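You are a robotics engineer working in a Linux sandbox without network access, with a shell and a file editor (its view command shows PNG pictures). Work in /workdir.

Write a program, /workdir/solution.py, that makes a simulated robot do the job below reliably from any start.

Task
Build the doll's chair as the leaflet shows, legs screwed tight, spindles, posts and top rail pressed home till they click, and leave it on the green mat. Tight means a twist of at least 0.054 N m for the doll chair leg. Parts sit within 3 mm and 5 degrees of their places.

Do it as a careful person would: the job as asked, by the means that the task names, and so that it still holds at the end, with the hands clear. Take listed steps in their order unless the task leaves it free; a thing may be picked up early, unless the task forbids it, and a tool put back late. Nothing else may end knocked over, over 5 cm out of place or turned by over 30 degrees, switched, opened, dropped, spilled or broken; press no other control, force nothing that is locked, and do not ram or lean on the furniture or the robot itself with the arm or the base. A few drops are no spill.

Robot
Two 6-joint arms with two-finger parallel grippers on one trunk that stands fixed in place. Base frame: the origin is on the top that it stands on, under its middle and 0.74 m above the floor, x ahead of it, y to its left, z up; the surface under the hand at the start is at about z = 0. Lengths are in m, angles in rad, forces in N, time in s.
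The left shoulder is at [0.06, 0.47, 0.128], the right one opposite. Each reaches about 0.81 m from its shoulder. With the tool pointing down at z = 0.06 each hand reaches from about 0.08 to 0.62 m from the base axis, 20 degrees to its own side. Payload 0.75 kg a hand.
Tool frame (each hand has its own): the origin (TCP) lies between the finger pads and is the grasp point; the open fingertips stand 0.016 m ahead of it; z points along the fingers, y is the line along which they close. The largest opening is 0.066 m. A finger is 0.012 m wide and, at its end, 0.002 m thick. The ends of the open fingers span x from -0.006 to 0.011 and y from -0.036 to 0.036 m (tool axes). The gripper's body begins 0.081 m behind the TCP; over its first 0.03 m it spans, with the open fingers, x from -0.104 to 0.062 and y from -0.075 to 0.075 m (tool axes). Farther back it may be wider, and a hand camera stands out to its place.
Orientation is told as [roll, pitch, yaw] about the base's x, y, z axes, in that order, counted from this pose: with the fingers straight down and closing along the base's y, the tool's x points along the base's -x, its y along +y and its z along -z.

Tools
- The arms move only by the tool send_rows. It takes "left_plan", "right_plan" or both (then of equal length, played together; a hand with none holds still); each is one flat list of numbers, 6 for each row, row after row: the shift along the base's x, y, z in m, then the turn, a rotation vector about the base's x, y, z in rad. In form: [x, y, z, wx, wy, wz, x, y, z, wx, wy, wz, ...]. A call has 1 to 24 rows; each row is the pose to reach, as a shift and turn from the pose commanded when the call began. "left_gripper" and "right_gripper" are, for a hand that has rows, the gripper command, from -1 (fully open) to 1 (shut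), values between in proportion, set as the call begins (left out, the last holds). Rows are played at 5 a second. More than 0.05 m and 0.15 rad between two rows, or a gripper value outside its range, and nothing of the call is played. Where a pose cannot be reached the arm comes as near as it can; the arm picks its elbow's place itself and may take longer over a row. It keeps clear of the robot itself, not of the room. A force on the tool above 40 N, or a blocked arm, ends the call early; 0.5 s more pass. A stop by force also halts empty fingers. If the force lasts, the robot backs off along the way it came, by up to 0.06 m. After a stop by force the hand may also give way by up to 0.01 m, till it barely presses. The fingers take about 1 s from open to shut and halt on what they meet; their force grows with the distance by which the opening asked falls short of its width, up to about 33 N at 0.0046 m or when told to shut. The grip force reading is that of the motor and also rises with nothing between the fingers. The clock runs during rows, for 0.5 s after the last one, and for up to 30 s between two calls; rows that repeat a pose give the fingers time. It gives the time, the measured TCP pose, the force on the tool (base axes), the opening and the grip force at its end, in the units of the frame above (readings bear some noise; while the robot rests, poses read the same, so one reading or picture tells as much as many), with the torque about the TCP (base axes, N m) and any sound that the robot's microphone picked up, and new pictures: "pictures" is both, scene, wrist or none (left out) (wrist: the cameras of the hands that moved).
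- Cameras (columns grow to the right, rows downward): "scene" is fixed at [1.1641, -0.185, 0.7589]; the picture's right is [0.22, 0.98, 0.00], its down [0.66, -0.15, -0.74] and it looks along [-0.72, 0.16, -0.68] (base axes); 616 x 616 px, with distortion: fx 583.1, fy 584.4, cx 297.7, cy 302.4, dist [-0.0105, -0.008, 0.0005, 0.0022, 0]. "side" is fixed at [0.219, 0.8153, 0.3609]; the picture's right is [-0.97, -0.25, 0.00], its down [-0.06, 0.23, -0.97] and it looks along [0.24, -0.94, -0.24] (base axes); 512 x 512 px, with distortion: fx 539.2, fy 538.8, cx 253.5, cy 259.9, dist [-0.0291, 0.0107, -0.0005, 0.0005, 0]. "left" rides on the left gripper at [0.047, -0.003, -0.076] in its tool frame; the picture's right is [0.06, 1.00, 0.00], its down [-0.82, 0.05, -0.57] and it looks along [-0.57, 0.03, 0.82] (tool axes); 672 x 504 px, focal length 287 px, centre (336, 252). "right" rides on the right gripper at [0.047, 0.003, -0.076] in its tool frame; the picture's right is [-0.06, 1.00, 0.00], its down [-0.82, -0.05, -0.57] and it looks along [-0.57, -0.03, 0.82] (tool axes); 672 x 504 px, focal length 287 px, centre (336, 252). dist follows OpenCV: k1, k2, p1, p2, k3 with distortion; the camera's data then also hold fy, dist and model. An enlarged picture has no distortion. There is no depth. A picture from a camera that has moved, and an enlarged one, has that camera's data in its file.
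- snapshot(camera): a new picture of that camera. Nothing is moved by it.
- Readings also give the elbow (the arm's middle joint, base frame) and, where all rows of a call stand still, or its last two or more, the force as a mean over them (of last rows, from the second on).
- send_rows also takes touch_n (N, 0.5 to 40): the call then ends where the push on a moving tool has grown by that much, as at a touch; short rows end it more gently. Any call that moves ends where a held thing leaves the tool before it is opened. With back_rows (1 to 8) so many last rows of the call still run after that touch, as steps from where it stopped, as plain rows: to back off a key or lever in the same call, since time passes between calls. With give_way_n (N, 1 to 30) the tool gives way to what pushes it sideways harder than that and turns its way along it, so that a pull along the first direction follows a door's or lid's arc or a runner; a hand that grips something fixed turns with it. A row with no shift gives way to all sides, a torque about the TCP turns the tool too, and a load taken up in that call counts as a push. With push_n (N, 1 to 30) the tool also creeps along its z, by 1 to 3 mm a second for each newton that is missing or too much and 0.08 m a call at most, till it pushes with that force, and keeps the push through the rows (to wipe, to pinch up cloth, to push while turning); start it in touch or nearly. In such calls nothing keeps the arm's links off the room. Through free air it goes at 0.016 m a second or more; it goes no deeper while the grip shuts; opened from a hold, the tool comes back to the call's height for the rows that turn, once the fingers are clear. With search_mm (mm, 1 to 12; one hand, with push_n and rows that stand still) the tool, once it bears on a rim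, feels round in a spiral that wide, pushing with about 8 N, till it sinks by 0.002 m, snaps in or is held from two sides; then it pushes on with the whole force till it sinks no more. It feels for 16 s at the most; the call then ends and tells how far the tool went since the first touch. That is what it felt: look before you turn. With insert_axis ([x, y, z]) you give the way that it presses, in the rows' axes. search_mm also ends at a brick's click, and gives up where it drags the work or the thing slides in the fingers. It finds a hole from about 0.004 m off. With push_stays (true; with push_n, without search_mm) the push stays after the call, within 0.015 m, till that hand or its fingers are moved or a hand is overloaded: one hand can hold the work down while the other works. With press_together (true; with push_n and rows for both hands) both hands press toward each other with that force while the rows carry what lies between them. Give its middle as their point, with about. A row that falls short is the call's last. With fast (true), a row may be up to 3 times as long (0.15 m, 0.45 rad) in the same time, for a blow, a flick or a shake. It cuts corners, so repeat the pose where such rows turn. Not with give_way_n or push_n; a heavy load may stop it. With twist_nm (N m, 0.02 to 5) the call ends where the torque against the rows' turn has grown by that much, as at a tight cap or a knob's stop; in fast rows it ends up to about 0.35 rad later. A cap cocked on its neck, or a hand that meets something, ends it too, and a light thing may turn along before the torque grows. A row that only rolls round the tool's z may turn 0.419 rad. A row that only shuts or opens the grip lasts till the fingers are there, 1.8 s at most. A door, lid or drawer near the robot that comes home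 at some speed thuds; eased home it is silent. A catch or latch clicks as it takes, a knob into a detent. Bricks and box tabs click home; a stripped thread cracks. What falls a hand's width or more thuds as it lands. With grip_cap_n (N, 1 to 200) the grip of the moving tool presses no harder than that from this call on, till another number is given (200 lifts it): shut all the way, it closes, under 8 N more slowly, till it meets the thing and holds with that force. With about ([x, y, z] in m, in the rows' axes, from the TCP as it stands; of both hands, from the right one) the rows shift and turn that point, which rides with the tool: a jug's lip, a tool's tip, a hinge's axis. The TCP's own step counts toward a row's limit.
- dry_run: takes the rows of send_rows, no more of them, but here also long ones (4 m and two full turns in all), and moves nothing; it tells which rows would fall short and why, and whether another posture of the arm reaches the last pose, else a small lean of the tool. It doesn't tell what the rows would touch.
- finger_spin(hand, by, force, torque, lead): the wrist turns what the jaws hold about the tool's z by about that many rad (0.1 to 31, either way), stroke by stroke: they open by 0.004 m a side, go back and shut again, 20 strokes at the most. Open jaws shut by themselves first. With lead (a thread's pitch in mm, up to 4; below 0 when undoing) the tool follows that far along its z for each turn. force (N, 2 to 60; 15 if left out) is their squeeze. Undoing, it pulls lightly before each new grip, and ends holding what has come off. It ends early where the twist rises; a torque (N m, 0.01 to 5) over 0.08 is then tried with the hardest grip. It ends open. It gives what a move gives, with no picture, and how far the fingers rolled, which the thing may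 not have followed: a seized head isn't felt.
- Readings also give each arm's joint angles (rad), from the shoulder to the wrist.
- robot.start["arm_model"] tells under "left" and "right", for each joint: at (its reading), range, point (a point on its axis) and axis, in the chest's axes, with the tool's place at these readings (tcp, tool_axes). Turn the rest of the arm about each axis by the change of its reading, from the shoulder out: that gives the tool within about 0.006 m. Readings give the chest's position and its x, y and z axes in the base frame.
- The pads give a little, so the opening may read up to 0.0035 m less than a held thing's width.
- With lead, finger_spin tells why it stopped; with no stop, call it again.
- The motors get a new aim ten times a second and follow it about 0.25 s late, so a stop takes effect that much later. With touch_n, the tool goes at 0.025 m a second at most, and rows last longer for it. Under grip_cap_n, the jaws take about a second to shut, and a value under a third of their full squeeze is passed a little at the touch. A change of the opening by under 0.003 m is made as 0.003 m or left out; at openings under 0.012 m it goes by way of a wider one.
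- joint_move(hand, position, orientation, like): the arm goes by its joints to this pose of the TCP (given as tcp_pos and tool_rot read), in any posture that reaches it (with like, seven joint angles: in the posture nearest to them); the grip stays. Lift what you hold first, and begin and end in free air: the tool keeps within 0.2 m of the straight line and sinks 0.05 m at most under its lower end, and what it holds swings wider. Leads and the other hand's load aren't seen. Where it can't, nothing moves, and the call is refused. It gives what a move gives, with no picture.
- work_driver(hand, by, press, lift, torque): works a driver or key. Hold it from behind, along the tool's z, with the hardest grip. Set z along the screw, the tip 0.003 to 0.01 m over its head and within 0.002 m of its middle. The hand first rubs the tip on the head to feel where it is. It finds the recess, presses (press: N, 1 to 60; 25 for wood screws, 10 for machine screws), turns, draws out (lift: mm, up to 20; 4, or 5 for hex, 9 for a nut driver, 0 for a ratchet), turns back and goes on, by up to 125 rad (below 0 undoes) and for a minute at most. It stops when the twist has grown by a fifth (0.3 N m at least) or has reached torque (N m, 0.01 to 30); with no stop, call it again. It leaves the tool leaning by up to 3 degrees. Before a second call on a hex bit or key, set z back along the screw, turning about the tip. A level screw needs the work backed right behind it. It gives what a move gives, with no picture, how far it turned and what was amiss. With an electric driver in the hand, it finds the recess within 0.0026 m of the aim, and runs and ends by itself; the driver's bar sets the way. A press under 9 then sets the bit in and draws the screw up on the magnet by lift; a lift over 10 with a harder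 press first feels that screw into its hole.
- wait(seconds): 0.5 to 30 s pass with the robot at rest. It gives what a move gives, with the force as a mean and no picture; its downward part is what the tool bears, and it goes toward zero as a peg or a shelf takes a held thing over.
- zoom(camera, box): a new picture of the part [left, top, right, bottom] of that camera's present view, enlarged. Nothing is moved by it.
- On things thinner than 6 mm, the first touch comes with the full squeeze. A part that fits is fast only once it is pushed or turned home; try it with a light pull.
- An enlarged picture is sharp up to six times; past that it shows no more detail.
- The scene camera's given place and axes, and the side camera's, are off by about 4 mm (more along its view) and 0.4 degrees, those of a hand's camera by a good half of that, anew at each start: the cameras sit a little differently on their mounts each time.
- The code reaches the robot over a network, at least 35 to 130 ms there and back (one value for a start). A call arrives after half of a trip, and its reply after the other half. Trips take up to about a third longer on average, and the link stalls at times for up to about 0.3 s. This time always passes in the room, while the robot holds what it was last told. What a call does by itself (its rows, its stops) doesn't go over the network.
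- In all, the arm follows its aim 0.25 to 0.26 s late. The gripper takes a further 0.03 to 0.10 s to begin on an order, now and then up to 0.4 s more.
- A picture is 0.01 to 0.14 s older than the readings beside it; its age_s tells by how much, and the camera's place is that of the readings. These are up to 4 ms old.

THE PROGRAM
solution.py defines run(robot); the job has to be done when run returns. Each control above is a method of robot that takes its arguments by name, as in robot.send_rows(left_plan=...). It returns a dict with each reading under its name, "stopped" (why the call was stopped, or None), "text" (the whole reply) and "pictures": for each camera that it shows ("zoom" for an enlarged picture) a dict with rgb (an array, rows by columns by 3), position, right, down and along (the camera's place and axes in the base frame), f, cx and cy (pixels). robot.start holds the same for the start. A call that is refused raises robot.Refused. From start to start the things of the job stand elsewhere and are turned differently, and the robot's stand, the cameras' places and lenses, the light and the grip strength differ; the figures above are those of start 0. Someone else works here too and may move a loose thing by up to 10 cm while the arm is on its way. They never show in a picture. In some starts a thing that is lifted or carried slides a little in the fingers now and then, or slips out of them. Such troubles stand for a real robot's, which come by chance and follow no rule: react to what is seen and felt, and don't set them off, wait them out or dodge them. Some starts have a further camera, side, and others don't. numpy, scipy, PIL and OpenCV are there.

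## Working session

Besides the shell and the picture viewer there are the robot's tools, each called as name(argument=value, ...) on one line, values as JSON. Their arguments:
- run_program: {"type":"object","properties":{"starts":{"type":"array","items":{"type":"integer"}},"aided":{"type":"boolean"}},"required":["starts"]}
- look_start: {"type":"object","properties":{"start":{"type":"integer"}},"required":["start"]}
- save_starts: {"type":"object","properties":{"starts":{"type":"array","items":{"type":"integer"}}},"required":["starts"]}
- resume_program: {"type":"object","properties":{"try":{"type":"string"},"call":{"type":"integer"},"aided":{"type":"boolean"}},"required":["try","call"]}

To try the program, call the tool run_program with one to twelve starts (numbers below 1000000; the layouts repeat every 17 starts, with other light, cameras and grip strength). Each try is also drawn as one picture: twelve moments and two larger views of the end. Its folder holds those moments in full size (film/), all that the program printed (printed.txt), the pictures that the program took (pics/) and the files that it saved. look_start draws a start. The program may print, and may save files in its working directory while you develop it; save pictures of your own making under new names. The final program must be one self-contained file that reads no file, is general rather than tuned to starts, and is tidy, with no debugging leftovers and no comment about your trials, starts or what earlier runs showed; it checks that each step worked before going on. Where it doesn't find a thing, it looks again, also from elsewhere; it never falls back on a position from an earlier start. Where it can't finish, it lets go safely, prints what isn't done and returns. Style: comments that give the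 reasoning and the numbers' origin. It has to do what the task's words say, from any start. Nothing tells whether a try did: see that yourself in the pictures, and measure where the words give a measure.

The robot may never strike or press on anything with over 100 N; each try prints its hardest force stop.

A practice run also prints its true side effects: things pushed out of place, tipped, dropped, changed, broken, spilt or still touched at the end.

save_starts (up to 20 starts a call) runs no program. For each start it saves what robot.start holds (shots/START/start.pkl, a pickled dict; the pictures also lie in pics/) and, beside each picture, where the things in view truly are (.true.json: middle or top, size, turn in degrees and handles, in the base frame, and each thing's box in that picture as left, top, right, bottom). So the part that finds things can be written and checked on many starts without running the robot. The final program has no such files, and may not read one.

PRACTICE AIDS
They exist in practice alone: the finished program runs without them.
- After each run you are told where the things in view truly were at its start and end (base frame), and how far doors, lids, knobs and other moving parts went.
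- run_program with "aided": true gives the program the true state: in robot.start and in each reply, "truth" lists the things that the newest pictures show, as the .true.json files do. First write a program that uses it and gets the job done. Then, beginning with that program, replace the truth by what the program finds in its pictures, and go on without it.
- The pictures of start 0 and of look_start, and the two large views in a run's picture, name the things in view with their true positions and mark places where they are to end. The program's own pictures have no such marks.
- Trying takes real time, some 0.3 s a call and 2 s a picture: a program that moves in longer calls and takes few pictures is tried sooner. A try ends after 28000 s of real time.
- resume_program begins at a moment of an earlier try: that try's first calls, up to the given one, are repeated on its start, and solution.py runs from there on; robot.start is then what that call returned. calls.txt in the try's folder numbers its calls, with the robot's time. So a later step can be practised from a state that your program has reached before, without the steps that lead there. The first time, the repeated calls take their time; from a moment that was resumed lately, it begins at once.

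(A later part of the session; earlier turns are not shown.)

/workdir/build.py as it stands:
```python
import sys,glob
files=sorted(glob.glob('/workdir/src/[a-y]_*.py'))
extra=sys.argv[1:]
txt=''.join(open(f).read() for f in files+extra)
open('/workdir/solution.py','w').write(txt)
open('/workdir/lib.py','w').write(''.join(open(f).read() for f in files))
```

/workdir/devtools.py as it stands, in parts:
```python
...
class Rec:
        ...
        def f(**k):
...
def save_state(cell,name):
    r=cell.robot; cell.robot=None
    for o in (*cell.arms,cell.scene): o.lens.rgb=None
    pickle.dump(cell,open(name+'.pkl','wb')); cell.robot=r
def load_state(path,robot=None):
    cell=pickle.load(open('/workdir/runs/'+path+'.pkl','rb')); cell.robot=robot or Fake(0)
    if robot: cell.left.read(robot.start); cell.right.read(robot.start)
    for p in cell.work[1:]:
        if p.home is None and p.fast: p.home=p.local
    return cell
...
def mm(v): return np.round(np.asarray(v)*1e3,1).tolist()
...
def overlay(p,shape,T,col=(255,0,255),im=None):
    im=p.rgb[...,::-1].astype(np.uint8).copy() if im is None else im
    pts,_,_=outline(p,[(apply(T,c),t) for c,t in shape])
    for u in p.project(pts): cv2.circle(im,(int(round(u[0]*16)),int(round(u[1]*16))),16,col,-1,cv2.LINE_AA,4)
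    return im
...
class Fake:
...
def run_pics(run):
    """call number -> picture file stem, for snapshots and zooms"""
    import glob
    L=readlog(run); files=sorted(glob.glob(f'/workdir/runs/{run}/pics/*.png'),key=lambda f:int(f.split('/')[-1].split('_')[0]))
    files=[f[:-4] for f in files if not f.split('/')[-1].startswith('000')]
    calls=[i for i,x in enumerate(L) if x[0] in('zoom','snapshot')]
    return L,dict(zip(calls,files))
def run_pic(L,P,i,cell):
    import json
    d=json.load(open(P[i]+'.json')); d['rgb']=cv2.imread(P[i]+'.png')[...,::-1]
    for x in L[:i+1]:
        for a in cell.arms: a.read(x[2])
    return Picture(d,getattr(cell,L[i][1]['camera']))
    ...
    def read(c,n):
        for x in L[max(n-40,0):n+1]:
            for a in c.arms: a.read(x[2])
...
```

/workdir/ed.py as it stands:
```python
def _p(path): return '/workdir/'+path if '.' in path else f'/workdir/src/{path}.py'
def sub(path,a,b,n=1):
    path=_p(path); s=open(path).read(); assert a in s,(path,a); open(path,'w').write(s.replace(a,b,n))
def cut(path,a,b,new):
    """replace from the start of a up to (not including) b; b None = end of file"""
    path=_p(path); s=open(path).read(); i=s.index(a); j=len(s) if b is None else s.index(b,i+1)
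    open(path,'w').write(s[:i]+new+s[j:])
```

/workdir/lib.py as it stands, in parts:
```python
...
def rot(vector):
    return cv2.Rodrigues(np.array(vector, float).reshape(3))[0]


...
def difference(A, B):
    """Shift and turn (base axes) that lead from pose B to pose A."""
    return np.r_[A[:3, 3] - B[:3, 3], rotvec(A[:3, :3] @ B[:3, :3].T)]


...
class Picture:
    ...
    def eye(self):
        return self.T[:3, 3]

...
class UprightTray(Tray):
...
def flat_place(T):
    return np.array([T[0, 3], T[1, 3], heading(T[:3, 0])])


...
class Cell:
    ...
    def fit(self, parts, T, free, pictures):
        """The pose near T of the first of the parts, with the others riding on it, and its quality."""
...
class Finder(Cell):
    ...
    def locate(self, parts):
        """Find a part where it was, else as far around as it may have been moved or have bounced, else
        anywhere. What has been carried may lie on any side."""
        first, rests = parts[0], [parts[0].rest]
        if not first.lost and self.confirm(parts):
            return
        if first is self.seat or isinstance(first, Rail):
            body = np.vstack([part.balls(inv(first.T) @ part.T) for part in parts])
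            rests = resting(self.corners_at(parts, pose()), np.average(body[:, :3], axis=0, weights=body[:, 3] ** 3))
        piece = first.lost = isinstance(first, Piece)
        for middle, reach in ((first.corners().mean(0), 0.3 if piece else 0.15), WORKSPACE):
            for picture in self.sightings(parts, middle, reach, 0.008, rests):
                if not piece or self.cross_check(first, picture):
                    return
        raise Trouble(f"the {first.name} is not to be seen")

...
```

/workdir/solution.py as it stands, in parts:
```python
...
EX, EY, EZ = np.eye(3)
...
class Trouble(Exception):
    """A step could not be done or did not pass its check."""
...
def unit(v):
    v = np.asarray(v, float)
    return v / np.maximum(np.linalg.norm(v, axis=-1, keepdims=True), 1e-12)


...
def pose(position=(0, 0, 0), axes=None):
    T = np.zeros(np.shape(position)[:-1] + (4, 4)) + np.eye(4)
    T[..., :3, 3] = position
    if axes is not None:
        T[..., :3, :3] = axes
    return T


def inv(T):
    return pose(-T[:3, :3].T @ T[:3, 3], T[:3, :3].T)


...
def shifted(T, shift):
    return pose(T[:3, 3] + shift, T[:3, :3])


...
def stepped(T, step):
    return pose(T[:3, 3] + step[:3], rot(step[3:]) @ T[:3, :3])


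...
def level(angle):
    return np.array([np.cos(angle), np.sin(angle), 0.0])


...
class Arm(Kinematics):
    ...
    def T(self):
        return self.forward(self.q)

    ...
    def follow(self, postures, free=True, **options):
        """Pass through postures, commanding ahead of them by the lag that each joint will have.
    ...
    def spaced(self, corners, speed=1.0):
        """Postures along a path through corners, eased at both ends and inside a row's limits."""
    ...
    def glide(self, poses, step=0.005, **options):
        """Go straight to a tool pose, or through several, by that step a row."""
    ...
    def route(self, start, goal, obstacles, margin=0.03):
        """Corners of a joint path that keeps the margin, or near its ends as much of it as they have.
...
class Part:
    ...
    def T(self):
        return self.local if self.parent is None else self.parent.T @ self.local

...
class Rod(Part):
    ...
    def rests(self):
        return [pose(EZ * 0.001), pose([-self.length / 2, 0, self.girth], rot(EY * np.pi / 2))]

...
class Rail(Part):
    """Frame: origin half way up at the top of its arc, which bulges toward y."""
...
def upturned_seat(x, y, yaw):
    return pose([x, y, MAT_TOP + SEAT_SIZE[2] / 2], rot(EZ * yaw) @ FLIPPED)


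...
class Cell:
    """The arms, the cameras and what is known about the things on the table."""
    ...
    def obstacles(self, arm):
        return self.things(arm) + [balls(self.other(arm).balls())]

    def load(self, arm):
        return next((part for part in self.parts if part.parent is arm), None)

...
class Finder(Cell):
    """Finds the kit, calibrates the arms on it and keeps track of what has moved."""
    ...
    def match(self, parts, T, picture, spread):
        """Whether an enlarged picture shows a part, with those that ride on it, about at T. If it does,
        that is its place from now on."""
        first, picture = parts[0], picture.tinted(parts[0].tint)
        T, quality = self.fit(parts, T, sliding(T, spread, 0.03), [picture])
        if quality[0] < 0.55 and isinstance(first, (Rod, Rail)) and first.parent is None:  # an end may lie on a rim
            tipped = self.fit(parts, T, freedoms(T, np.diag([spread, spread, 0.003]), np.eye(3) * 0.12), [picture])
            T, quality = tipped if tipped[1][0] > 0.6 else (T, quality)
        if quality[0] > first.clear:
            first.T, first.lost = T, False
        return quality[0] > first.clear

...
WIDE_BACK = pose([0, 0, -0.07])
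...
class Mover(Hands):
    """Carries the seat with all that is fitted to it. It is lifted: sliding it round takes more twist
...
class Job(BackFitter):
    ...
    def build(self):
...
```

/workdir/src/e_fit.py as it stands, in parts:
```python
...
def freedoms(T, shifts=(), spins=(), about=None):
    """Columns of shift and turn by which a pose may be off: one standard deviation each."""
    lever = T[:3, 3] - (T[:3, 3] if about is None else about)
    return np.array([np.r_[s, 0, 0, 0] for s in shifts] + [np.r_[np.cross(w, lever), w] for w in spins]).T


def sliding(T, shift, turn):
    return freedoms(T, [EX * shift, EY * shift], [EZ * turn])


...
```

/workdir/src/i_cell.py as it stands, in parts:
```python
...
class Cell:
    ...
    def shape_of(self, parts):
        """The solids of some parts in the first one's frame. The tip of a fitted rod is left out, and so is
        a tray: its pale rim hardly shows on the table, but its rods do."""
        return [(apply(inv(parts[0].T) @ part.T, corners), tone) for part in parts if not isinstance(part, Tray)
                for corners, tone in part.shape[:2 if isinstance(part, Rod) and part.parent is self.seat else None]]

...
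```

View /workdir/view/a.png

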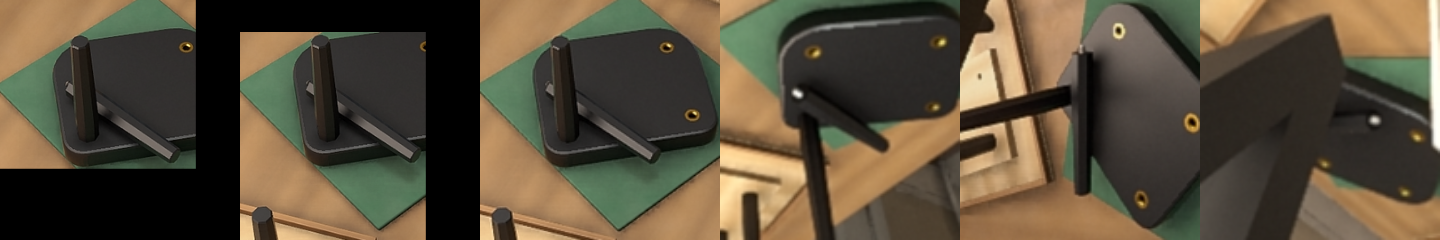

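```bash
cd /workdir; cat > /tmp/p2.py <<'EOF'
from ed import *
sub('i_find','''        if first is self.seat or isinstance(first, Rail):
''','''        if isinstance(first, Rod):
            rests.append(pose(-EZ * 0.008))  # upright in a rack
        elif first is self.seat or isinstance(first, Rail):
''')
EOF
PYTHONPATH=. python3 /tmp/p2.py
cat > e5.py <<'EOF'
"""dev: the normal job, with the fingers opened on purpose in mid-carry and with beliefs shifted, to practise the recovery"""
import sys,os; sys.path.insert(0,'/workdir')
from devtools import *
N=int(os.getcwd().split('start')[-1]); rng=np.random.default_rng(N)
DROPS={12:rng.uniform(0,1)}
if rng.random()<0.4: DROPS[9+int(rng.integers(3))]=rng.uniform(0,.35)
MOVES={int(rng.integers(1,13)):('tray','tray','part','seat')[N%4]}
WORK=[rng.uniform(0.3,1)] if N%5==0 else []
travel0,carry0,check0=Cell.travel,Mover.carry_work,Finder.check_tray
def drop(c,arm):
    c.note('## DROP',c.load(arm).name,mm(c.load(arm).T[:3,3])); save_state(c,f'd{c.robot.n:04d}')
    if c.load(arm) is c.seat: arm.grip(0.066); arm.glide(arm.T@WIDE_BACK)
    else: arm.grip(arm.opening+0.014); arm.grip(0,200,6)
    raise Trouble('dropped on purpose')
def travel(c,arm,q,margin=0.03,**o):
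    part=c.load(arm)
    if isinstance(part,Piece) and len(c.work) in DROPS and q is not None:
        share=DROPS.pop(len(c.work)); path=arm.spaced(arm.route(arm.q,q,c.obstacles(arm),margin))
        arm.follow(path[:int(share*len(path))+1]); drop(c,arm)
    travel0(c,arm,q,margin,**o)
def carry(c,move):
    if WORK and len(c.work)==5 and move.arm is c.left:
        arm,grip=move.arm,inv(c.seat.local)
        arm.glide(move.path[0]@grip,0.004); arm.glide([T@grip for T in move.path[1:2+int(WORK.pop()*11)]],0.012); drop(c,arm)
    carry0(c,move)
def check(c,tray):
    check0(c,tray)
    if c.ready and not c.unsure and len(c.work) in MOVES:
        what=MOVES.pop(len(c.work)); own=[p for p in c.parts if p.parent is tray and (isinstance(p,Rod) or len(c.work)==12)]
        part=tray if what=='tray' else c.seat if what=='seat' else own[int(rng.integers(len(own)))]
        step=np.r_[rng.uniform(.03,.09)*level(rng.uniform(0,7)),0,0,rng.uniform(-.3,.3)]
        part.T=stepped(part.T,step); c.note('## MOVED',part.name,mm(step)); print('belief moved:',part.name)
Cell.travel=travel; Mover.carry_work=carry; Finder.check_tray=check
@guarded
def run(robot):
    Job(robot).build()
EOF
python3 build.py && cp e5.py solution.py; cp -r src old/src_ctx11b
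```

```text
(no output)
```

run_program(starts=[70,71,73,74,76,78,80,81,82,83,84,85], aided=true)

```text
start 70: the simulator could not run this start; take another

start 71: the simulator could not run this start; take another

start 73: the program ran to its end; ended at 2283 s after 1466 calls; force stops 0; side effects: none; picture: runs/045_start73/film.png
truly, at the start (base frame, m): green mat top [0.387, -0.087, 0.005], turned 32.0 degrees; doll chair seat middle [0.387, -0.087, 0.016], turned 32.0 degrees; doll chair leg middle [0.719, -0.229, 0.074], turned 131.0 degrees; doll chair leg middle [0.66, -0.161, 0.074], turned 131.0 degrees; doll chair leg middle [0.662, -0.278, 0.074], turned 131.0 degrees; doll chair leg middle [0.603, -0.21, 0.074], turned 131.0 degrees; corner post middle [0.237, 0.078, 0.069], turned 133.0 degrees; thin spindle middle [0.313, 0.128, 0.069], turned 133.0 degrees; thin spindle middle [0.279, 0.165, 0.069], turned 133.0 degrees; thin spindle middle [0.196, 0.122, 0.069], turned 133.0 degrees; thin spindle middle [0.245, 0.201, 0.069], turned 133.0 degrees; thin spindle middle [0.211, 0.238, 0.069], turned 133.0 degrees; corner post middle [0.155, 0.165, 0.069], turned 133.0 degrees; top rail middle [0.579, -0.316, 0.021], turned 108.0 degrees; leaflet middle [0.166, -0.22, 0.133], turned 135.0 degrees; spindle tray middle [0.211, 0.135, 0.008], turned 133.0 degrees
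truly, at the end (base frame, m): green mat top [0.385, -0.088, 0.005], turned 32.0 degrees; doll chair seat middle [0.376, -0.069, 0.141], turned 30.0 degrees; doll chair leg middle [0.401, -0.008, 0.071], turned -129.0 degrees; doll chair leg middle [0.451, -0.081, 0.071], turned 19.0 degrees; doll chair leg middle [0.351, -0.139, 0.071], turned 32.0 degrees; doll chair leg middle [0.311, -0.06, 0.071], turned -49.0 degrees; corner post middle [0.413, -0.005, 0.205], turned -65.0 degrees; thin spindle middle [0.368, -0.012, 0.205], turned 130.0 degrees; thin spindle middle [0.349, -0.021, 0.205], turned 129.0 degrees; thin spindle middle [0.389, -0.006, 0.205], turned 151.0 degrees; thin spindle middle [0.316, -0.049, 0.205], turned 129.0 degrees; thin spindle middle [0.331, -0.033, 0.205], turned 129.0 degrees; corner post middle [0.303, -0.07, 0.205], turned -109.0 degrees; top rail middle [0.378, 0.113, 0.029], turned -81.0 degrees; leg tray middle [0.592, -0.263, 0.008], turned 131.0 degrees; leaflet middle [0.166, -0.22, 0.133], turned 135.0 degrees
While fitting a post: dropped on purpose
belief moved: tray
While fitting the top rail: the rail is not where it was
While fitting the top rail: dropped on purpose
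While fitting the top rail: no good grip on the rail
While fitting the top rail: no place to lay the rail down
While fitting the top rail: no place to lay the rail down
While fitting the top rail: no place to lay the rail down
While laying the load down: no place to lay the rail down
Not done: rails to fit: 1; the finished chair was not seen standing on the mat

start 74: the program ran to its end; ended at 2244 s after 1495 calls; force stops 0; side effects: none; picture: runs/045_start74/film.png
truly, at the start (base frame, m): green mat top [0.444, -0.053, 0.005], turned 147.0 degrees; doll chair seat middle [0.444, -0.053, 0.016], turned 147.0 degrees; doll chair leg middle [0.73, -0.24, 0.074], turned 132.0 degrees; doll chair leg middle [0.67, -0.173, 0.074], turned 132.0 degrees; doll chair leg middle [0.674, -0.29, 0.074], turned 132.0 degrees; doll chair leg middle [0.614, -0.223, 0.074], turned 132.0 degrees; corner post middle [0.247, 0.076, 0.069], turned 134.0 degrees; thin spindle middle [0.322, 0.128, 0.069], turned 134.0 degrees; thin spindle middle [0.287, 0.164, 0.069], turned 134.0 degrees; thin spindle middle [0.205, 0.119, 0.069], turned 134.0 degrees; thin spindle middle [0.252, 0.199, 0.069], turned 134.0 degrees; thin spindle middle [0.217, 0.235, 0.069], turned 134.0 degrees; corner post middle [0.163, 0.162, 0.069], turned 134.0 degrees; top rail middle [0.578, -0.316, 0.021], turned 132.0 degrees; leaflet middle [0.19, -0.293, 0.133], turned 148.0 degrees; spindle tray middle [0.219, 0.133, 0.008], turned 134.0 degrees
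truly, at the end (base frame, m): green mat top [0.442, -0.056, 0.005], turned 147.0 degrees; doll chair seat middle [0.425, -0.036, 0.141], turned 28.0 degrees; doll chair leg middle [0.453, 0.024, 0.071], turned -132.0 degrees; doll chair leg middle [0.361, -0.025, 0.071], turned -59.0 degrees; doll chair leg middle [0.397, -0.106, 0.071], turned 28.0 degrees; doll chair leg middle [0.499, -0.051, 0.071], turned 28.0 degrees; corner post middle [0.465, 0.026, 0.205], turned -2.0 degrees; thin spindle middle [0.419, 0.021, 0.205], turned 136.0 degrees; thin spindle middle [0.4, 0.013, 0.206], turned 136.0 degrees; thin spindle middle [0.441, 0.025, 0.205], turned 178.0 degrees; thin spindle middle [0.366, -0.014, 0.205], turned 137.0 degrees; thin spindle middle [0.382, 0.001, 0.205], turned 137.0 degrees; corner post middle [0.352, -0.034, 0.205], turned -91.0 degrees; top rail middle [0.405, 0.002, 0.273], turned 28.0 degrees; leaflet middle [0.19, -0.293, 0.133], turned 148.0 degrees; leg tray middle [0.604, -0.276, 0.008], turned 132.0 degrees
belief moved: post
While fitting a post: the post is not where it was
While fitting a post: the fingers missed the post
While fitting a post: the left arm stopped in row 8 (left hand): the held thing left the tool; the commanded pose is now the measured one
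While fitting a post: the right arm stopped in row 1 (left hand): the held thing left the tool; the commanded pose is now the measured one
While fitting the top rail: dropped on purpose
While fitting the top rail: the rail is not where it was
The chair is built and stands on the mat.

start 76: the program ran to its end; ended at 2117 s after 1409 calls; force stops 0; side effects: none; picture: runs/045_start76/film.png
truly, at the start (base frame, m): green mat top [0.462, -0.083, 0.005], turned -46.0 degrees; doll chair seat middle [0.462, -0.083, 0.016], turned -46.0 degrees; doll chair leg middle [0.756, -0.259, 0.074], turned 143.0 degrees; doll chair leg middle [0.684, -0.204, 0.074], turned 143.0 degrees; doll chair leg middle [0.711, -0.318, 0.074], turned 143.0 degrees; doll chair leg middle [0.639, -0.264, 0.074], turned 143.0 degrees; corner post middle [0.23, 0.086, 0.069], turned 129.0 degrees; thin spindle middle [0.309, 0.131, 0.069], turned 129.0 degrees; thin spindle middle [0.278, 0.17, 0.069], turned 129.0 degrees; thin spindle middle [0.192, 0.133, 0.069], turned 129.0 degrees; thin spindle middle [0.247, 0.209, 0.069], turned 129.0 degrees; thin spindle middle [0.216, 0.248, 0.069], turned 129.0 degrees; corner post middle [0.155, 0.18, 0.069], turned 129.0 degrees; top rail middle [0.621, -0.362, 0.021], turned 143.0 degrees; leaflet middle [0.178, -0.285, 0.133], turned 142.0 degrees; spindle tray middle [0.208, 0.146, 0.008], turned 129.0 degrees
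truly, at the end (base frame, m): green mat top [0.459, -0.085, 0.005], turned -46.0 degrees; doll chair seat middle [0.443, -0.067, 0.141], turned 37.0 degrees; doll chair leg middle [0.519, -0.07, 0.071], turned 5.0 degrees; doll chair leg middle [0.426, -0.14, 0.071], turned 37.0 degrees; doll chair leg middle [0.378, -0.066, 0.071], turned -43.0 degrees; doll chair leg middle [0.461, -0.003, 0.071], turned -133.0 degrees; corner post middle [0.473, 0.0, 0.205], turned 158.0 degrees; thin spindle middle [0.395, -0.037, 0.205], turned 138.0 degrees; thin spindle middle [0.382, -0.054, 0.205], turned 137.0 degrees; thin spindle middle [0.449, -0.004, 0.205], turned 167.0 degrees; thin spindle middle [0.411, -0.022, 0.205], turned 140.0 degrees; thin spindle middle [0.429, -0.012, 0.205], turned 145.0 degrees; corner post middle [0.37, -0.076, 0.205], turned -96.0 degrees; top rail middle [0.417, -0.032, 0.273], turned 36.0 degrees; leaflet middle [0.178, -0.285, 0.133], turned 142.0 degrees; leg tray middle [0.636, -0.309, 0.008], turned 143.0 degrees
belief moved: tray
While fitting a spindle: the spindle is not where it was
While fitting the top rail: dropped on purpose
The chair is built and stands on the mat.

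start 78: the program ran to its end; ended at 2100 s after 1379 calls; force stops 0; side effects: none; picture: runs/045_start78/film.png
truly, at the start (base frame, m): green mat top [0.485, -0.085, 0.005], turned -157.0 degrees; doll chair seat middle [0.485, -0.085, 0.016], turned -157.0 degrees; doll chair leg middle [0.776, -0.278, 0.074], turned 145.0 degrees; doll chair leg middle [0.702, -0.227, 0.074], turned 145.0 degrees; doll chair leg middle [0.734, -0.34, 0.074], turned 145.0 degrees; doll chair leg middle [0.66, -0.288, 0.074], turned 145.0 degrees; corner post middle [0.293, 0.046, 0.069], turned 135.0 degrees; thin spindle middle [0.368, 0.099, 0.069], turned 135.0 degrees; thin spindle middle [0.332, 0.134, 0.069], turned 135.0 degrees; thin spindle middle [0.251, 0.088, 0.069], turned 135.0 degrees; thin spindle middle [0.297, 0.17, 0.069], turned 135.0 degrees; thin spindle middle [0.262, 0.205, 0.069], turned 135.0 degrees; corner post middle [0.209, 0.131, 0.069], turned 135.0 degrees; top rail middle [0.632, -0.381, 0.021], turned 122.0 degrees; leaflet middle [0.225, -0.294, 0.133], turned 137.0 degrees; spindle tray middle [0.265, 0.102, 0.008], turned 135.0 degrees
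truly, at the end (base frame, m): green mat top [0.485, -0.085, 0.005], turned -157.0 degrees; doll chair seat middle [0.473, -0.064, 0.141], turned 46.0 degrees; doll chair leg middle [0.466, -0.139, 0.071], turned 46.0 degrees; doll chair leg middle [0.408, -0.073, 0.071], turned -64.0 degrees; doll chair leg middle [0.481, 0.001, 0.071], turned -104.0 degrees; doll chair leg middle [0.548, -0.056, 0.071], turned -178.0 degrees; corner post middle [0.492, 0.007, 0.205], turned 174.0 degrees; thin spindle middle [0.469, -0.001, 0.205], turned 155.0 degrees; thin spindle middle [0.433, -0.026, 0.205], turned 155.0 degrees; thin spindle middle [0.45, -0.012, 0.205], turned 147.0 degrees; thin spindle middle [0.42, -0.042, 0.206], turned 143.0 degrees; thin spindle middle [0.41, -0.061, 0.205], turned 160.0 degrees; corner post middle [0.402, -0.084, 0.205], turned -95.0 degrees; top rail middle [0.442, -0.033, 0.273], turned 46.0 degrees; leaflet middle [0.225, -0.294, 0.133], turned 137.0 degrees; leg tray middle [0.659, -0.329, 0.008], turned 145.0 degrees
belief moved: leg
While fitting a leg: the leg is not where it was
While fitting the top rail: dropped on purpose
The chair is built and stands on the mat.

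start 80: the simulator could not run this start; take another

start 81: the program ran to its end; ended at 1870 s after 1350 calls; force stops 6, the hardest at 48 N; side effects: none; picture: runs/045_start81/film.png
truly, at the start (base frame, m): green mat top [0.498, -0.12, 0.005], turned 49.0 degrees; doll chair seat middle [0.498, -0.12, 0.016], turned 49.0 degrees; doll chair leg middle [0.772, -0.295, 0.074], turned 130.0 degrees; doll chair leg middle [0.714, -0.226, 0.074], turned 130.0 degrees; doll chair leg middle [0.714, -0.343, 0.074], turned 130.0 degrees; doll chair leg middle [0.656, -0.274, 0.074], turned 130.0 degrees; corner post middle [0.289, 0.05, 0.069], turned 140.0 degrees; thin spindle middle [0.358, 0.11, 0.069], turned 140.0 degrees; thin spindle middle [0.32, 0.142, 0.069], turned 140.0 degrees; thin spindle middle [0.243, 0.089, 0.069], turned 140.0 degrees; thin spindle middle [0.282, 0.174, 0.069], turned 140.0 degrees; thin spindle middle [0.243, 0.206, 0.069], turned 140.0 degrees; corner post middle [0.197, 0.128, 0.069], turned 140.0 degrees; top rail middle [0.597, -0.401, 0.021], turned 141.0 degrees; leaflet middle [0.21, -0.298, 0.133], turned 131.0 degrees; spindle tray middle [0.256, 0.104, 0.008], turned 140.0 degrees
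truly, at the end (base frame, m): green mat top [0.497, -0.121, 0.005], turned 49.0 degrees; doll chair seat middle [0.484, -0.103, 0.141], turned 36.0 degrees; doll chair leg middle [0.559, -0.107, 0.071], turned 36.0 degrees; doll chair leg middle [0.502, -0.04, 0.071], turned -115.0 degrees; doll chair leg middle [0.418, -0.101, 0.071], turned -30.0 degrees; doll chair leg middle [0.465, -0.176, 0.071], turned -14.0 degrees; corner post middle [0.411, -0.111, 0.205], turned -104.0 degrees; thin spindle middle [0.451, -0.058, 0.205], turned 155.0 degrees; thin spindle middle [0.435, -0.072, 0.205], turned 156.0 degrees; thin spindle middle [0.49, -0.04, 0.205], turned 175.0 degrees; thin spindle middle [0.422, -0.09, 0.205], turned 166.0 degrees; thin spindle middle [0.469, -0.047, 0.205], turned -176.0 degrees; corner post middle [0.105, 0.326, 0.007], turned -33.0 degrees; top rail middle [0.616, -0.393, 0.021], turned 142.0 degrees; leaflet middle [0.21, -0.298, 0.133], turned 131.0 degrees; leg tray middle [0.645, -0.323, 0.008], turned 130.0 degrees
belief moved: tray
While fitting a spindle: the spindle is not where it was
While fitting a post: dropped on purpose
While fitting a post: the left arm stopped in row 7 (left hand): the force on the tool passed its limit at 44 N (the readings are from after the stop); the commanded pose is now the measured one
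While fitting a post: the left arm stopped in row 7 (left hand): the force on the tool passed its limit at 43 N (the readings are from after the stop); the commanded pose is now the measured one
While fitting a post: the left arm stopped in row 6 (left hand): the force on the tool passed its limit at 46 N (the readings are from after the stop); the commanded pose is now the measured one
While fitting a post: the left arm stopped in row 7 (left hand): the force on the tool passed its limit at 47 N (the readings are from after the stop); the commanded pose is now the measured one
While fitting a post: the left arm stopped in row 7 (left hand): the force on the tool passed its limit at 48 N (the readings are from after the stop); the commanded pose is now the measured one
While fitting a post: the left arm stopped in row 7 (left hand): the force on the tool passed its limit at 41 N (the readings are from after the stop); the commanded pose is now the measured one
Not done: posts to fit: 1; rails to fit: 1; the finished chair was not seen standing on the mat

start 82: the program ran to its end; ended at 2058 s after 1345 calls; force stops 0; side effects: none; picture: runs/045_start82/film.png
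truly, at the start (base frame, m): green mat top [0.424, -0.069, 0.005], turned 136.0 degrees; doll chair seat middle [0.424, -0.069, 0.016], turned 136.0 degrees; doll chair leg middle [0.71, -0.213, 0.074], turned 144.0 degrees; doll chair leg middle [0.637, -0.161, 0.074], turned 144.0 degrees; doll chair leg middle [0.666, -0.274, 0.074], turned 144.0 degrees; doll chair leg middle [0.593, -0.221, 0.074], turned 144.0 degrees; corner post middle [0.254, 0.081, 0.069], turned 132.0 degrees; thin spindle middle [0.331, 0.131, 0.069], turned 132.0 degrees; thin spindle middle [0.297, 0.168, 0.069], turned 132.0 degrees; thin spindle middle [0.214, 0.125, 0.069], turned 132.0 degrees; thin spindle middle [0.263, 0.204, 0.069], turned 132.0 degrees; thin spindle middle [0.229, 0.241, 0.069], turned 132.0 degrees; corner post middle [0.173, 0.169, 0.069], turned 132.0 degrees; top rail middle [0.583, -0.309, 0.021], turned -25.0 degrees; spindle tray middle [0.229, 0.139, 0.008], turned 132.0 degrees; leaflet middle [0.152, -0.264, 0.133], turned 144.0 degrees
truly, at the end (base frame, m): green mat top [0.421, -0.07, 0.005], turned 136.0 degrees; doll chair seat middle [0.411, -0.052, 0.141], turned 34.0 degrees; doll chair leg middle [0.486, -0.059, 0.071], turned 51.0 degrees; doll chair leg middle [0.432, 0.011, 0.071], turned -124.0 degrees; doll chair leg middle [0.346, -0.048, 0.071], turned -68.0 degrees; doll chair leg middle [0.391, -0.124, 0.071], turned 31.0 degrees; corner post middle [0.444, 0.014, 0.205], turned 164.0 degrees; thin spindle middle [0.381, -0.007, 0.205], turned 125.0 degrees; thin spindle middle [0.35, -0.037, 0.205], turned 122.0 degrees; thin spindle middle [0.42, 0.011, 0.205], turned 154.0 degrees; thin spindle middle [0.399, 0.004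, 0.205], turned 135.0 degrees; thin spindle middle [0.364, -0.02, 0.205], turned 144.0 degrees; corner post middle [0.338, -0.058, 0.205], turned -107.0 degrees; top rail middle [0.35, -0.015, 0.02], turned 39.0 degrees; leaflet middle [0.152, -0.264, 0.133], turned 144.0 degrees; leg tray middle [0.624, -0.256, 0.008], turned 144.0 degrees
belief moved: rail
While fitting the top rail: the rail is not where it was
While fitting the top rail: dropped on purpose
While fitting the top rail: no grip on the rail
While fitting the top rail: no grip on the rail
While fitting the top rail: no grip on the rail
While fitting the top rail: no grip on the rail
Not done: rails to fit: 1; the finished chair was not seen standing on the mat

start 83: the program ran to its end; ended at 2243 s after 1421 calls; force stops 0; side effects: none; picture: runs/045_start83/film.png
truly, at the start (base frame, m): green mat top [0.414, -0.118, 0.005], turned 144.0 degrees; doll chair seat middle [0.414, -0.118, 0.016], turned 144.0 degrees; doll chair leg middle [0.772, -0.289, 0.074], turned 138.0 degrees; doll chair leg middle [0.706, -0.229, 0.074], turned 138.0 degrees; doll chair leg middle [0.722, -0.345, 0.074], turned 138.0 degrees; doll chair leg middle [0.655, -0.284, 0.074], turned 138.0 degrees; corner post middle [0.26, 0.044, 0.069], turned 129.0 degrees; thin spindle middle [0.34, 0.089, 0.069], turned 129.0 degrees; thin spindle middle [0.308, 0.128, 0.069], turned 129.0 degrees; thin spindle middle [0.222, 0.091, 0.069], turned 129.0 degrees; thin spindle middle [0.277, 0.167, 0.069], turned 129.0 degrees; thin spindle middle [0.245, 0.206, 0.069], turned 129.0 degrees; corner post middle [0.185, 0.137, 0.069], turned 129.0 degrees; top rail middle [0.629, -0.381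, 0.021], turned 138.0 degrees; leaflet middle [0.219, -0.322, 0.133], turned 142.0 degrees; green mat middle [0.414, -0.118, 0.003], turned 144.0 degrees
truly, at the end (base frame, m): green mat top [0.412, -0.119, 0.005], turned 144.0 degrees; doll chair seat middle [0.406, -0.102, 0.141], turned 39.0 degrees; doll chair leg middle [0.422, -0.038, 0.071], turned -172.0 degrees; doll chair leg middle [0.341, -0.103, 0.071], turned -25.0 degrees; doll chair leg middle [0.391, -0.176, 0.071], turned 23.0 degrees; doll chair leg middle [0.482, -0.103, 0.071], turned 58.0 degrees; corner post middle [0.333, -0.114, 0.205], turned -112.0 degrees; thin spindle middle [0.41, -0.039, 0.205], turned 148.0 degrees; thin spindle middle [0.372, -0.059, 0.205], turned 131.0 degrees; thin spindle middle [0.39, -0.048, 0.205], turned 140.0 degrees; thin spindle middle [0.357, -0.074, 0.205], turned 134.0 degrees; thin spindle middle [0.344, -0.091, 0.205], turned 139.0 degrees; corner post middle [0.434, -0.034, 0.205], turned 12.0 degrees; top rail middle [0.379, -0.068, 0.273], turned 38.0 degrees; leaflet middle [0.219, -0.322, 0.133], turned 142.0 degrees; leg tray middle [0.647, -0.331, 0.008], turned 138.0 degrees
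belief moved: seat
While fitting a leg: the seat is not where it was
While fitting a post: dropped on purpose
While fitting the top rail: dropped on purpose
The chair is built and stands on the mat.

start 84: the program ran to its end; ended at 2098 s after 1420 calls; force stops 0; side effects: none; picture: runs/045_start84/film.png
truly, at the start (base frame, m): green mat top [0.439, -0.072, 0.005], turned 35.0 degrees; doll chair seat middle [0.439, -0.072, 0.016], turned 35.0 degrees; doll chair leg middle [0.737, -0.239, 0.074], turned 141.0 degrees; doll chair leg middle [0.667, -0.182, 0.074], turned 141.0 degrees; doll chair leg middle [0.69, -0.297, 0.074], turned 141.0 degrees; doll chair leg middle [0.62, -0.24, 0.074], turned 141.0 degrees; corner post middle [0.233, 0.07, 0.069], turned 132.0 degrees; thin spindle middle [0.309, 0.119, 0.069], turned 132.0 degrees; thin spindle middle [0.276, 0.156, 0.069], turned 132.0 degrees; thin spindle middle [0.192, 0.114, 0.069], turned 132.0 degrees; thin spindle middle [0.242, 0.193, 0.069], turned 132.0 degrees; thin spindle middle [0.208, 0.23, 0.069], turned 132.0 degrees; corner post middle [0.152, 0.158, 0.069], turned 132.0 degrees; top rail middle [0.599, -0.338, 0.021], turned 141.0 degrees; leaflet middle [0.29, -0.344, 0.133], turned 130.0 degrees; spindle tray middle [0.207, 0.128, 0.008], turned 132.0 degrees
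truly, at the end (base frame, m): green mat top [0.438, -0.073, 0.005], turned 35.0 degrees; doll chair seat middle [0.424, -0.054, 0.141], turned 36.0 degrees; doll chair leg middle [0.442, 0.009, 0.071], turned -162.0 degrees; doll chair leg middle [0.499, -0.058, 0.071], turned 31.0 degrees; doll chair leg middle [0.405, -0.127, 0.071], turned 9.0 degrees; doll chair leg middle [0.358, -0.053, 0.071], turned -49.0 degrees; corner post middle [0.454, 0.013, 0.205], turned 166.0 degrees; thin spindle middle [0.391, -0.01, 0.205], turned 146.0 degrees; thin spindle middle [0.375, -0.024, 0.205], turned 146.0 degrees; thin spindle middle [0.43, 0.009, 0.205], turned 157.0 degrees; thin spindle middle [0.362, -0.041, 0.205], turned 146.0 degrees; thin spindle middle [0.409, 0.001, 0.205], turned 143.0 degrees; corner post middle [0.351, -0.063, 0.205], turned -82.0 degrees; top rail middle [0.398, -0.019, 0.273], turned 36.0 degrees; leaflet middle [0.29, -0.344, 0.133], turned 130.0 degrees; leg tray middle [0.617, -0.286, 0.008], turned 141.0 degrees
belief moved: tray
While fitting a spindle: the spindle is not where it was
While fitting a spindle: the seat is not where it was
While fitting the top rail: dropped on purpose
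The chair is built and stands on the mat.

start 85: the program ran to its end; ended at 2480 s after 1606 calls; force stops 0; side effects: none; picture: runs/045_start85/film.png
truly, at the start (base frame, m): green mat top [0.434, -0.086, 0.005], turned 139.0 degrees; doll chair seat middle [0.434, -0.086, 0.016], turned 139.0 degrees; doll chair leg middle [0.743, -0.251, 0.074], turned 139.0 degrees; doll chair leg middle [0.675, -0.192, 0.074], turned 139.0 degrees; doll chair leg middle [0.694, -0.308, 0.074], turned 139.0 degrees; doll chair leg middle [0.626, -0.249, 0.074], turned 139.0 degrees; corner post middle [0.261, 0.074, 0.069], turned 145.0 degrees; thin spindle middle [0.325, 0.139, 0.069], turned 145.0 degrees; thin spindle middle [0.284, 0.167, 0.069], turned 145.0 degrees; thin spindle middle [0.212, 0.108, 0.069], turned 145.0 degrees; thin spindle middle [0.243, 0.196, 0.069], turned 145.0 degrees; thin spindle middle [0.202, 0.225, 0.069], turned 145.0 degrees; corner post middle [0.163, 0.142, 0.069], turned 145.0 degrees; top rail middle [0.602, -0.345, 0.021], turned 139.0 degrees; leaflet middle [0.189, -0.297, 0.133], turned 144.0 degrees; spindle tray middle [0.223, 0.124, 0.008], turned 145.0 degrees
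truly, at the end (base frame, m): green mat top [0.432, -0.088, 0.005], turned 139.0 degrees; doll chair seat middle [0.417, -0.069, 0.141], turned 33.0 degrees; doll chair leg middle [0.492, -0.079, 0.071], turned 11.0 degrees; doll chair leg middle [0.44, -0.008, 0.071], turned 64.0 degrees; doll chair leg middle [0.352, -0.064, 0.071], turned -70.0 degrees; doll chair leg middle [0.394, -0.141, 0.071], turned 31.0 degrees; corner post middle [0.452, -0.004, 0.205], turned 174.0 degrees; thin spindle middle [0.407, -0.013, 0.205], turned 153.0 degrees; thin spindle middle [0.388, -0.023, 0.205], turned 153.0 degrees; thin spindle middle [0.427, -0.007, 0.205], turned 172.0 degrees; thin spindle middle [0.357, -0.053, 0.205], turned 153.0 degrees; thin spindle middle [0.371, -0.036, 0.205], turned 152.0 degrees; corner post middle [0.344, -0.073, 0.205], turned -88.0 degrees; top rail middle [0.394, -0.033, 0.273], turned 33.0 degrees; leaflet middle [0.189, -0.297, 0.133], turned 144.0 degrees; leg tray middle [0.619, -0.298, 0.008], turned 139.0 degrees
While finding the parts: the tray is not to be seen
While finding the parts: the tray is not to be seen
While finding the parts: the tray is not to be seen
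While standing the stool up: dropped on purpose
belief moved: tray
While fitting a spindle: the spindle is not where it was
While fitting the top rail: dropped on purpose
The chair is built and stands on the mat.
```

```bash
cd /workdir; cp old/solution_041.py solution.py; grep -n -m1 -B40 'TROUBLE' runs/045_start85/notes.txt | grep -E 'tray|TROUBLE' | cut -c1-140 | head -16; grep -h -E 'match tray' runs/04[45]_*/notes.txt | head -0; for d in runs/04[45]_start*; do [ -f $d/notes.txt ] && echo -n "$(basename $d | cut -c10-): $(awk '/calibrated/{exit} /match tray/{printf "%s%s ",substr($5,1,1),$NF}' $d/notes.txt | cut -c1-70); "; done
```

```text
8-[13 16s] seek tray scene [728.0, -212.8, -722.8] [0.87]
9-[14 16s] match tray scene [727.8, -212.7, 0.0, 0.0, 0.0, -721.1] [0.69]
10-[15 16s] seek tray scene [246.6, 121.3, 2526.5] [0.81]
11-[16 16s] match tray scene [245.6, 121.4, 0.0, 0.0, 0.0, 2521.8] [0.59]
12-[16 16s] seek tray scene [246.4, 121.4, 2526.6] [0.81]
13-[17 16s] match tray scene [244.5, 121.0, 0.0, 0.0, 0.0, 2528.9] [0.57]
14-[17 16s] seek tray scene [253.2, 177.0, -697.0] [0.53]
15-[18 16s] match tray scene [254.9, 176.4, 0.0, 0.0, 0.0, -701.5] [0.31]
16-[22 37s] seek tray right [698.3, -171.5, -2405.1] [0.41]
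17-[23 37s] match tray right [695.7, -170.0, 0.0, -0.0, -0.0, -2390.7] [0.27]
18-[23 37s] seek tray right [727.5, -147.2, -2481.8] [0.4]
19-[24 37s] match tray right [724.4, -148.2, 0.0, -0.0, -0.0, -2471.1] [0.24]
20-[30 56s] seek tray left [211.9, 72.6, 3117.4] [0.38]
21-[31 56s] match tray left [212.5, 79.1, 0.0, 0.0, 0.0, 3109.2] [0.24]
22-[31 56s] seek tray left [209.7, 67.5, -532.2] [0.36]
23-[32 56s] match tray left [208.7, 62.7, 0.0, 0.0, 0.0, -539.3] [0.21]
56: s[0.78] s[0.81] ; 57: s[0.77] s[0.78] ; 61: s[0.75] s[0.81] ; 63: s[0.78] s[0.82] ; 64: s[0.83] s[0.81] ; 65: s[0.79] s[0.76] ; 66: s[0.78] s[0.81] ; 67: s[0.76] s[0.68] ; 68: s[0.76] s[0.8] ; 69: s[0.68] s[0.82] ; 73: s[0.8] s[0.64] ; 74: s[0.83] s[0.77] ; 76: s[0.76] s[0.76] ; 78: s[0.72] s[0.77] ; 81: s[0.86] s[0.72] ; 82: s[0.74] s[0.78] ; 83: s[0.73] s[0.79] ; 84: s[0.86] s[0.83] ; 85: s[0.69] s[0.59] s[0.57] s[0.31] r[0.27] r[0.24] l[0.24] l[0.21] l[0.21; 
```

```bash
cd /workdir; awk '/calibrated/{f=1} f&&/match tray/{printf "%s ",$NF}' runs/045_start85/notes.txt | cut -c1-200; echo; grep -E 'seek tray scene|match tray scene' runs/045_start85/notes.txt | awk '{printf "%s%s ",substr($3,1,1),$NF}' | cut -c1-330; echo; cat > t36.py <<'EOF'
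from devtools import *
import glob
Cell.note=lambda s,*a: None
run='045_start85'; L,P=run_pics(run); c=load_state(run+'/'+sorted(glob.glob(f'runs/{run}/x*.pkl'))[0].split('/')[-1][:-4])
tray=UprightTray(pose([.2456,.1214,0],rot(EZ*2.5218))); rods=[k(pose(p)) for k,p in tray.slots]
for r in rods: r.parent=tray
p=run_pic(L,P,16,c); T,q=c.fit([tray]+rods,tray.T,sliding(tray.T,.006,.03),[p]); print(q,mm(flat_place(T)))
ims=[overlay(p,c.shape_of([tray]+rods),T)]
T,q=c.fit([tray]+rods,tray.T,freedoms(tray.T,np.eye(3)*.006,np.eye(3)*.02),[p]); print(q,mm(difference(T,tray.T)))
cv2.imwrite('view/a.png',ims[0])
EOF
rm -f view/a.png; python3 t36.py
```

```text
[0.85] [0.85] [0.83] [0.84] [0.86] [0.9] [0.86] [0.85] [0.82] [0.84] [0.13] [0.82] [0.84] [0.86] [0.85] [0.85] [0.85] 

s[0.87] m[0.69] s[0.81] m[0.59] s[0.81] m[0.57] s[0.53] m[0.31] s[0.87] m[0.69] s[0.81] m[0.57] s[0.81] m[0.55] s[0.53] m[0.31] s[0.87] m[0.69] s[0.81] m[0.58] s[0.81] m[0.59] s[0.53] m[0.31] s[0.87] m[0.69] s[0.81] m[0.55] s[0.81] m[0.57] s[0.53] m[0.31] m[0.85] m[0.85] m[0.83] m[0.84] m[0.86] m[0.9] m[0.86] m[0.85] m[0.82] m[0

[0.59150977] [244.1, 121.3, 2526.8]
[0.84655099] [-16.0, 3.4, -15.1, -7.3, -7.2, 4.3]
```

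View /workdir/view/a.png

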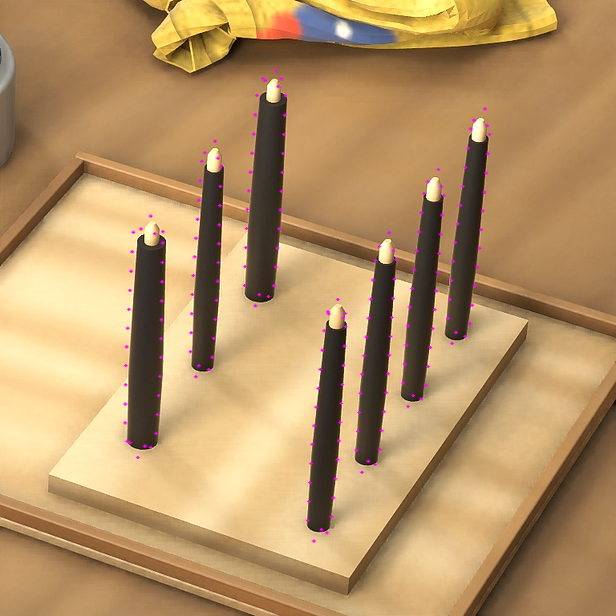

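```bash
cd /workdir; cat > /tmp/p3.py <<'EOF'
from ed import *
sub('i_find','''        T, quality = self.fit(parts, T, sliding(T, spread, 0.03), [picture])
        if quality[0] < 0.55 and''','''        ray = unit(picture.eye - T[:3, 3])  # along this, a camera that is not yet calibrated is least sure
        seen, quality = self.fit(parts, T, np.c_[sliding(T, spread, 0.03), freedoms(T, [0.012 * ray])], [picture])
        T = shifted(seen, ray * (T[2, 3] - seen[2, 3]) / ray[2])
        if quality[0] < 0.55 and''')
EOF
PYTHONPATH=. python3 /tmp/p3.py; python3 build.py; cp old/solution_041.py solution.py
cat > t37.py <<'EOF'
"""offline: the first matches of all runs again"""
from devtools import *
import glob,re
log=[]; Cell.note=lambda s,*a: log.append(a)
res=collections.defaultdict(list)
for d in sorted(glob.glob('runs/04[2-5]_*/notes.txt')):
    run=d.split('/')[1]; L,P=run_pics(run); f=Fake.__new__(Fake); f.start=L[0][2]; f.n=f.t=0
    if 'arm_model' not in f.start: continue
    c=Job(f); txt=open(d).read().split('calibrated')[0].split('TROUBLE')[0]
    for m in re.finditer(r'seek (\w+) scene \[(.*?)\].*\n\[(\d+) \d+s\] match \w+ scene .* \[(.*)\]',txt):
        x,y,a=np.array(eval(m[2]))/1e3; name=m[1]
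        part={'leaflet':c.leaflet,'mat':c.mat,'seat':c.seat,'rail':Rail(pose()),'tray':(LegTray if x>.5 else UprightTray)(pose())}[name]; parts=[part]
        if name=='tray':
            parts+=[k(pose(p)) for k,p in part.slots]
            for r in parts[1:]: r.parent=part
        T=pose([x,y,{'seat':.005,'rail':.006}.get(name,0)],rot(EZ*a))@part.rest
        if name=='seat': T=upturned_seat(x,y,a)
        ok=c.match(parts,T,run_pic(L,P,int(m[3]),c),.006); res[name].append((float(m[4]),round(float(log[-1][-1][0]),2)))
for k,v in res.items(): print(k,len(v),'lowest (old,new):',sorted(v)[:6],'new min',min(b for a,b in v))
EOF
python3 t37.py; for n in 74 84; do grep -B4 -E 'TROUBLE (the fingers missed|the left arm stop|the right arm stop|the seat is not)' runs/045_start$n/notes.txt | cut -c1-135; done | head -26; grep -E 'meeting|fetch rail|cross|holes|restage' runs/045_start73/notes.txt | tail -12 | cut -c1-120
```

```text
leaflet 34 lowest (old,new): [(0.59, 0.79), (0.63, 0.83), (0.69, 0.82), (0.7, 0.71), (0.72, 0.73), (0.72, 0.73)] new min 0.71
mat 36 lowest (old,new): [(0.2, 0.2), (0.2, 0.2), (0.2, 0.2), (0.68, 0.7), (0.69, 0.7), (0.73, 0.73)] new min 0.2
seat 35 lowest (old,new): [(0.31, 0.31), (0.43, 0.42), (0.55, 0.55), (0.64, 0.64), (0.64, 0.65), (0.67, 0.67)] new min 0.31
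tray 70 lowest (old,new): [(0.31, 0.31), (0.57, 0.83), (0.59, 0.83), (0.64, 0.85), (0.68, 0.73), (0.68, 0.84)] new min 0.31
rail 46 lowest (old,new): [(0.64, 0.63), (0.64, 0.64), (0.64, 0.67), (0.66, 0.66), (0.68, 0.7), (0.7, 0.7)] new min 0.63
[1157 1680s] == fitting a post
[1157 1680s] fetch post left 0.23
[1161 1691s] pick post [1.1, 4.0, 2.0, -7.0, -7.5, 25.9] [0.78 0.6 ]
[1165 1698s] seize 10.9 [-0.2, -0.0, 8.4, -0.5, -0.2, 6.1] [-0.7 11.6 23.1]
[1166 1704s] !! TROUBLE the fingers missed the post ['<lambda>:2546', 'fit_upright:2329', 'fetch:1968', 'take_up:1962', 'pick:1672', 's
--
[1187 1734s] pick post [-4.4, 0.2, 0.2, -6.6, -7.0, -4.9] [0.73 0.73]
[1189 1738s] seize 6.4 [-0.1, -0.0, 5.5, -3.1, 3.3, 6.1] [-0.8  6.7 19.8]
[1190 1741s] seized [2.2, -0.4, 5.2, -7.8, 7.8, 10.8] 0.0111
   >> 1191 send_rows ['stopped in row 8 (left hand): the held thing left the tool; the commanded pose is now the measured one']
[1191 1744s] !! TROUBLE the left arm stopped in row 8 (left hand): the held thing left the tool; the commanded pose is now the measured
--
[1216 1782s] pick post [-0.0, -1.1, 1.9, -2.5, -2.7, -1.2] [0.85 0.8 ]
[1218 1786s] seize 8.0 [-0.5, -0.5, 5.5, -3.2, -0.3, 7.8] [-2.9 10.4 16.6]
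[1219 1788s] seized [0.8, -1.1, 5.3, -3.8, -3.4, -0.9] 0.0115
   >> 1221 send_rows ['stopped in row 1 (left hand): the held thing left the tool; the commanded pose is now the measured one']
[1221 1793s] !! TROUBLE the right arm stopped in row 1 (left hand): the held thing left the tool; the commanded pose is now the measure
[971 1378s] discs 5 [-0.2, 1.2, -9.6]
[972 1378s] held [-0.5, -0.1, -0.0, 1.0, 5.3, 0.0] [0.75 0.73 0.61]
[972 1378s] entered [1.0, -2.7, 0.4]
[975 1381s] work [1.6, 5.5, 0.0, 0.0, 0.0, 42.4] 0.27 0.8
[975 1381s] !! TROUBLE the seat is not where it was ['<lambda>:2546', 'fit_upright:2331', 'enter:1814', 'inspect:1779']
[1096 1612s] cross [1.4, -0.7, 1.8, -14.9, 13.6, 16.7] [0.77 0.7 ] ([0.307, 0.118, 0.023], 139.0, 91, [0.013, 0.033])
[1168 1730s] fetch rail right 0.24
[1236 1847s] fetch rail right 0.45
[1272 1910s] cross [3.3, 3.6, 7.1, -99.8, 103.2, 3121.4] [0.69 0.78] ([0.592, -0.253, 0.031], 173.0, 90, [0.005, 0.056])
[1272 1910s] holes -1.0 7
[1280 1932s] fetch rail right 0.62
[1288 1945s] meeting right 0.25 [-42.7, -17.7, 0.0]
[1306 1984s] meeting left 0.2 [49.7, -1.1, 0.0]
[1324 2027s] meeting right 0.23 [-46.2, -9.4, 13.0]
[1342 2064s] meeting left 0.22 [46.7, -9.6, -13.0]
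[1361 2107s] meeting right 0.22 [-52.3, -2.8, 0.0]
```

```bash
cd /workdir; rm -f view/a.png; python3 - <<'EOF'
import cv2,glob,numpy as np,re
R='/workdir/runs/045_start'
def im(f,x0,x1,h=400):
    a=cv2.imread(f)[:,x0:x1]; return cv2.resize(a,None,fx=h/a.shape[0],fy=h/a.shape[0],interpolation=cv2.INTER_AREA)
t=lambda n,k: sorted(glob.glob(R+f'{n}/k*_trouble.jpg'))[k]
cv2.imwrite('/workdir/view/a.png',np.hstack([im(t(81,2),0,1288),im(t(82,3),0,616)]))
EOF
```

```text
(no output)
```

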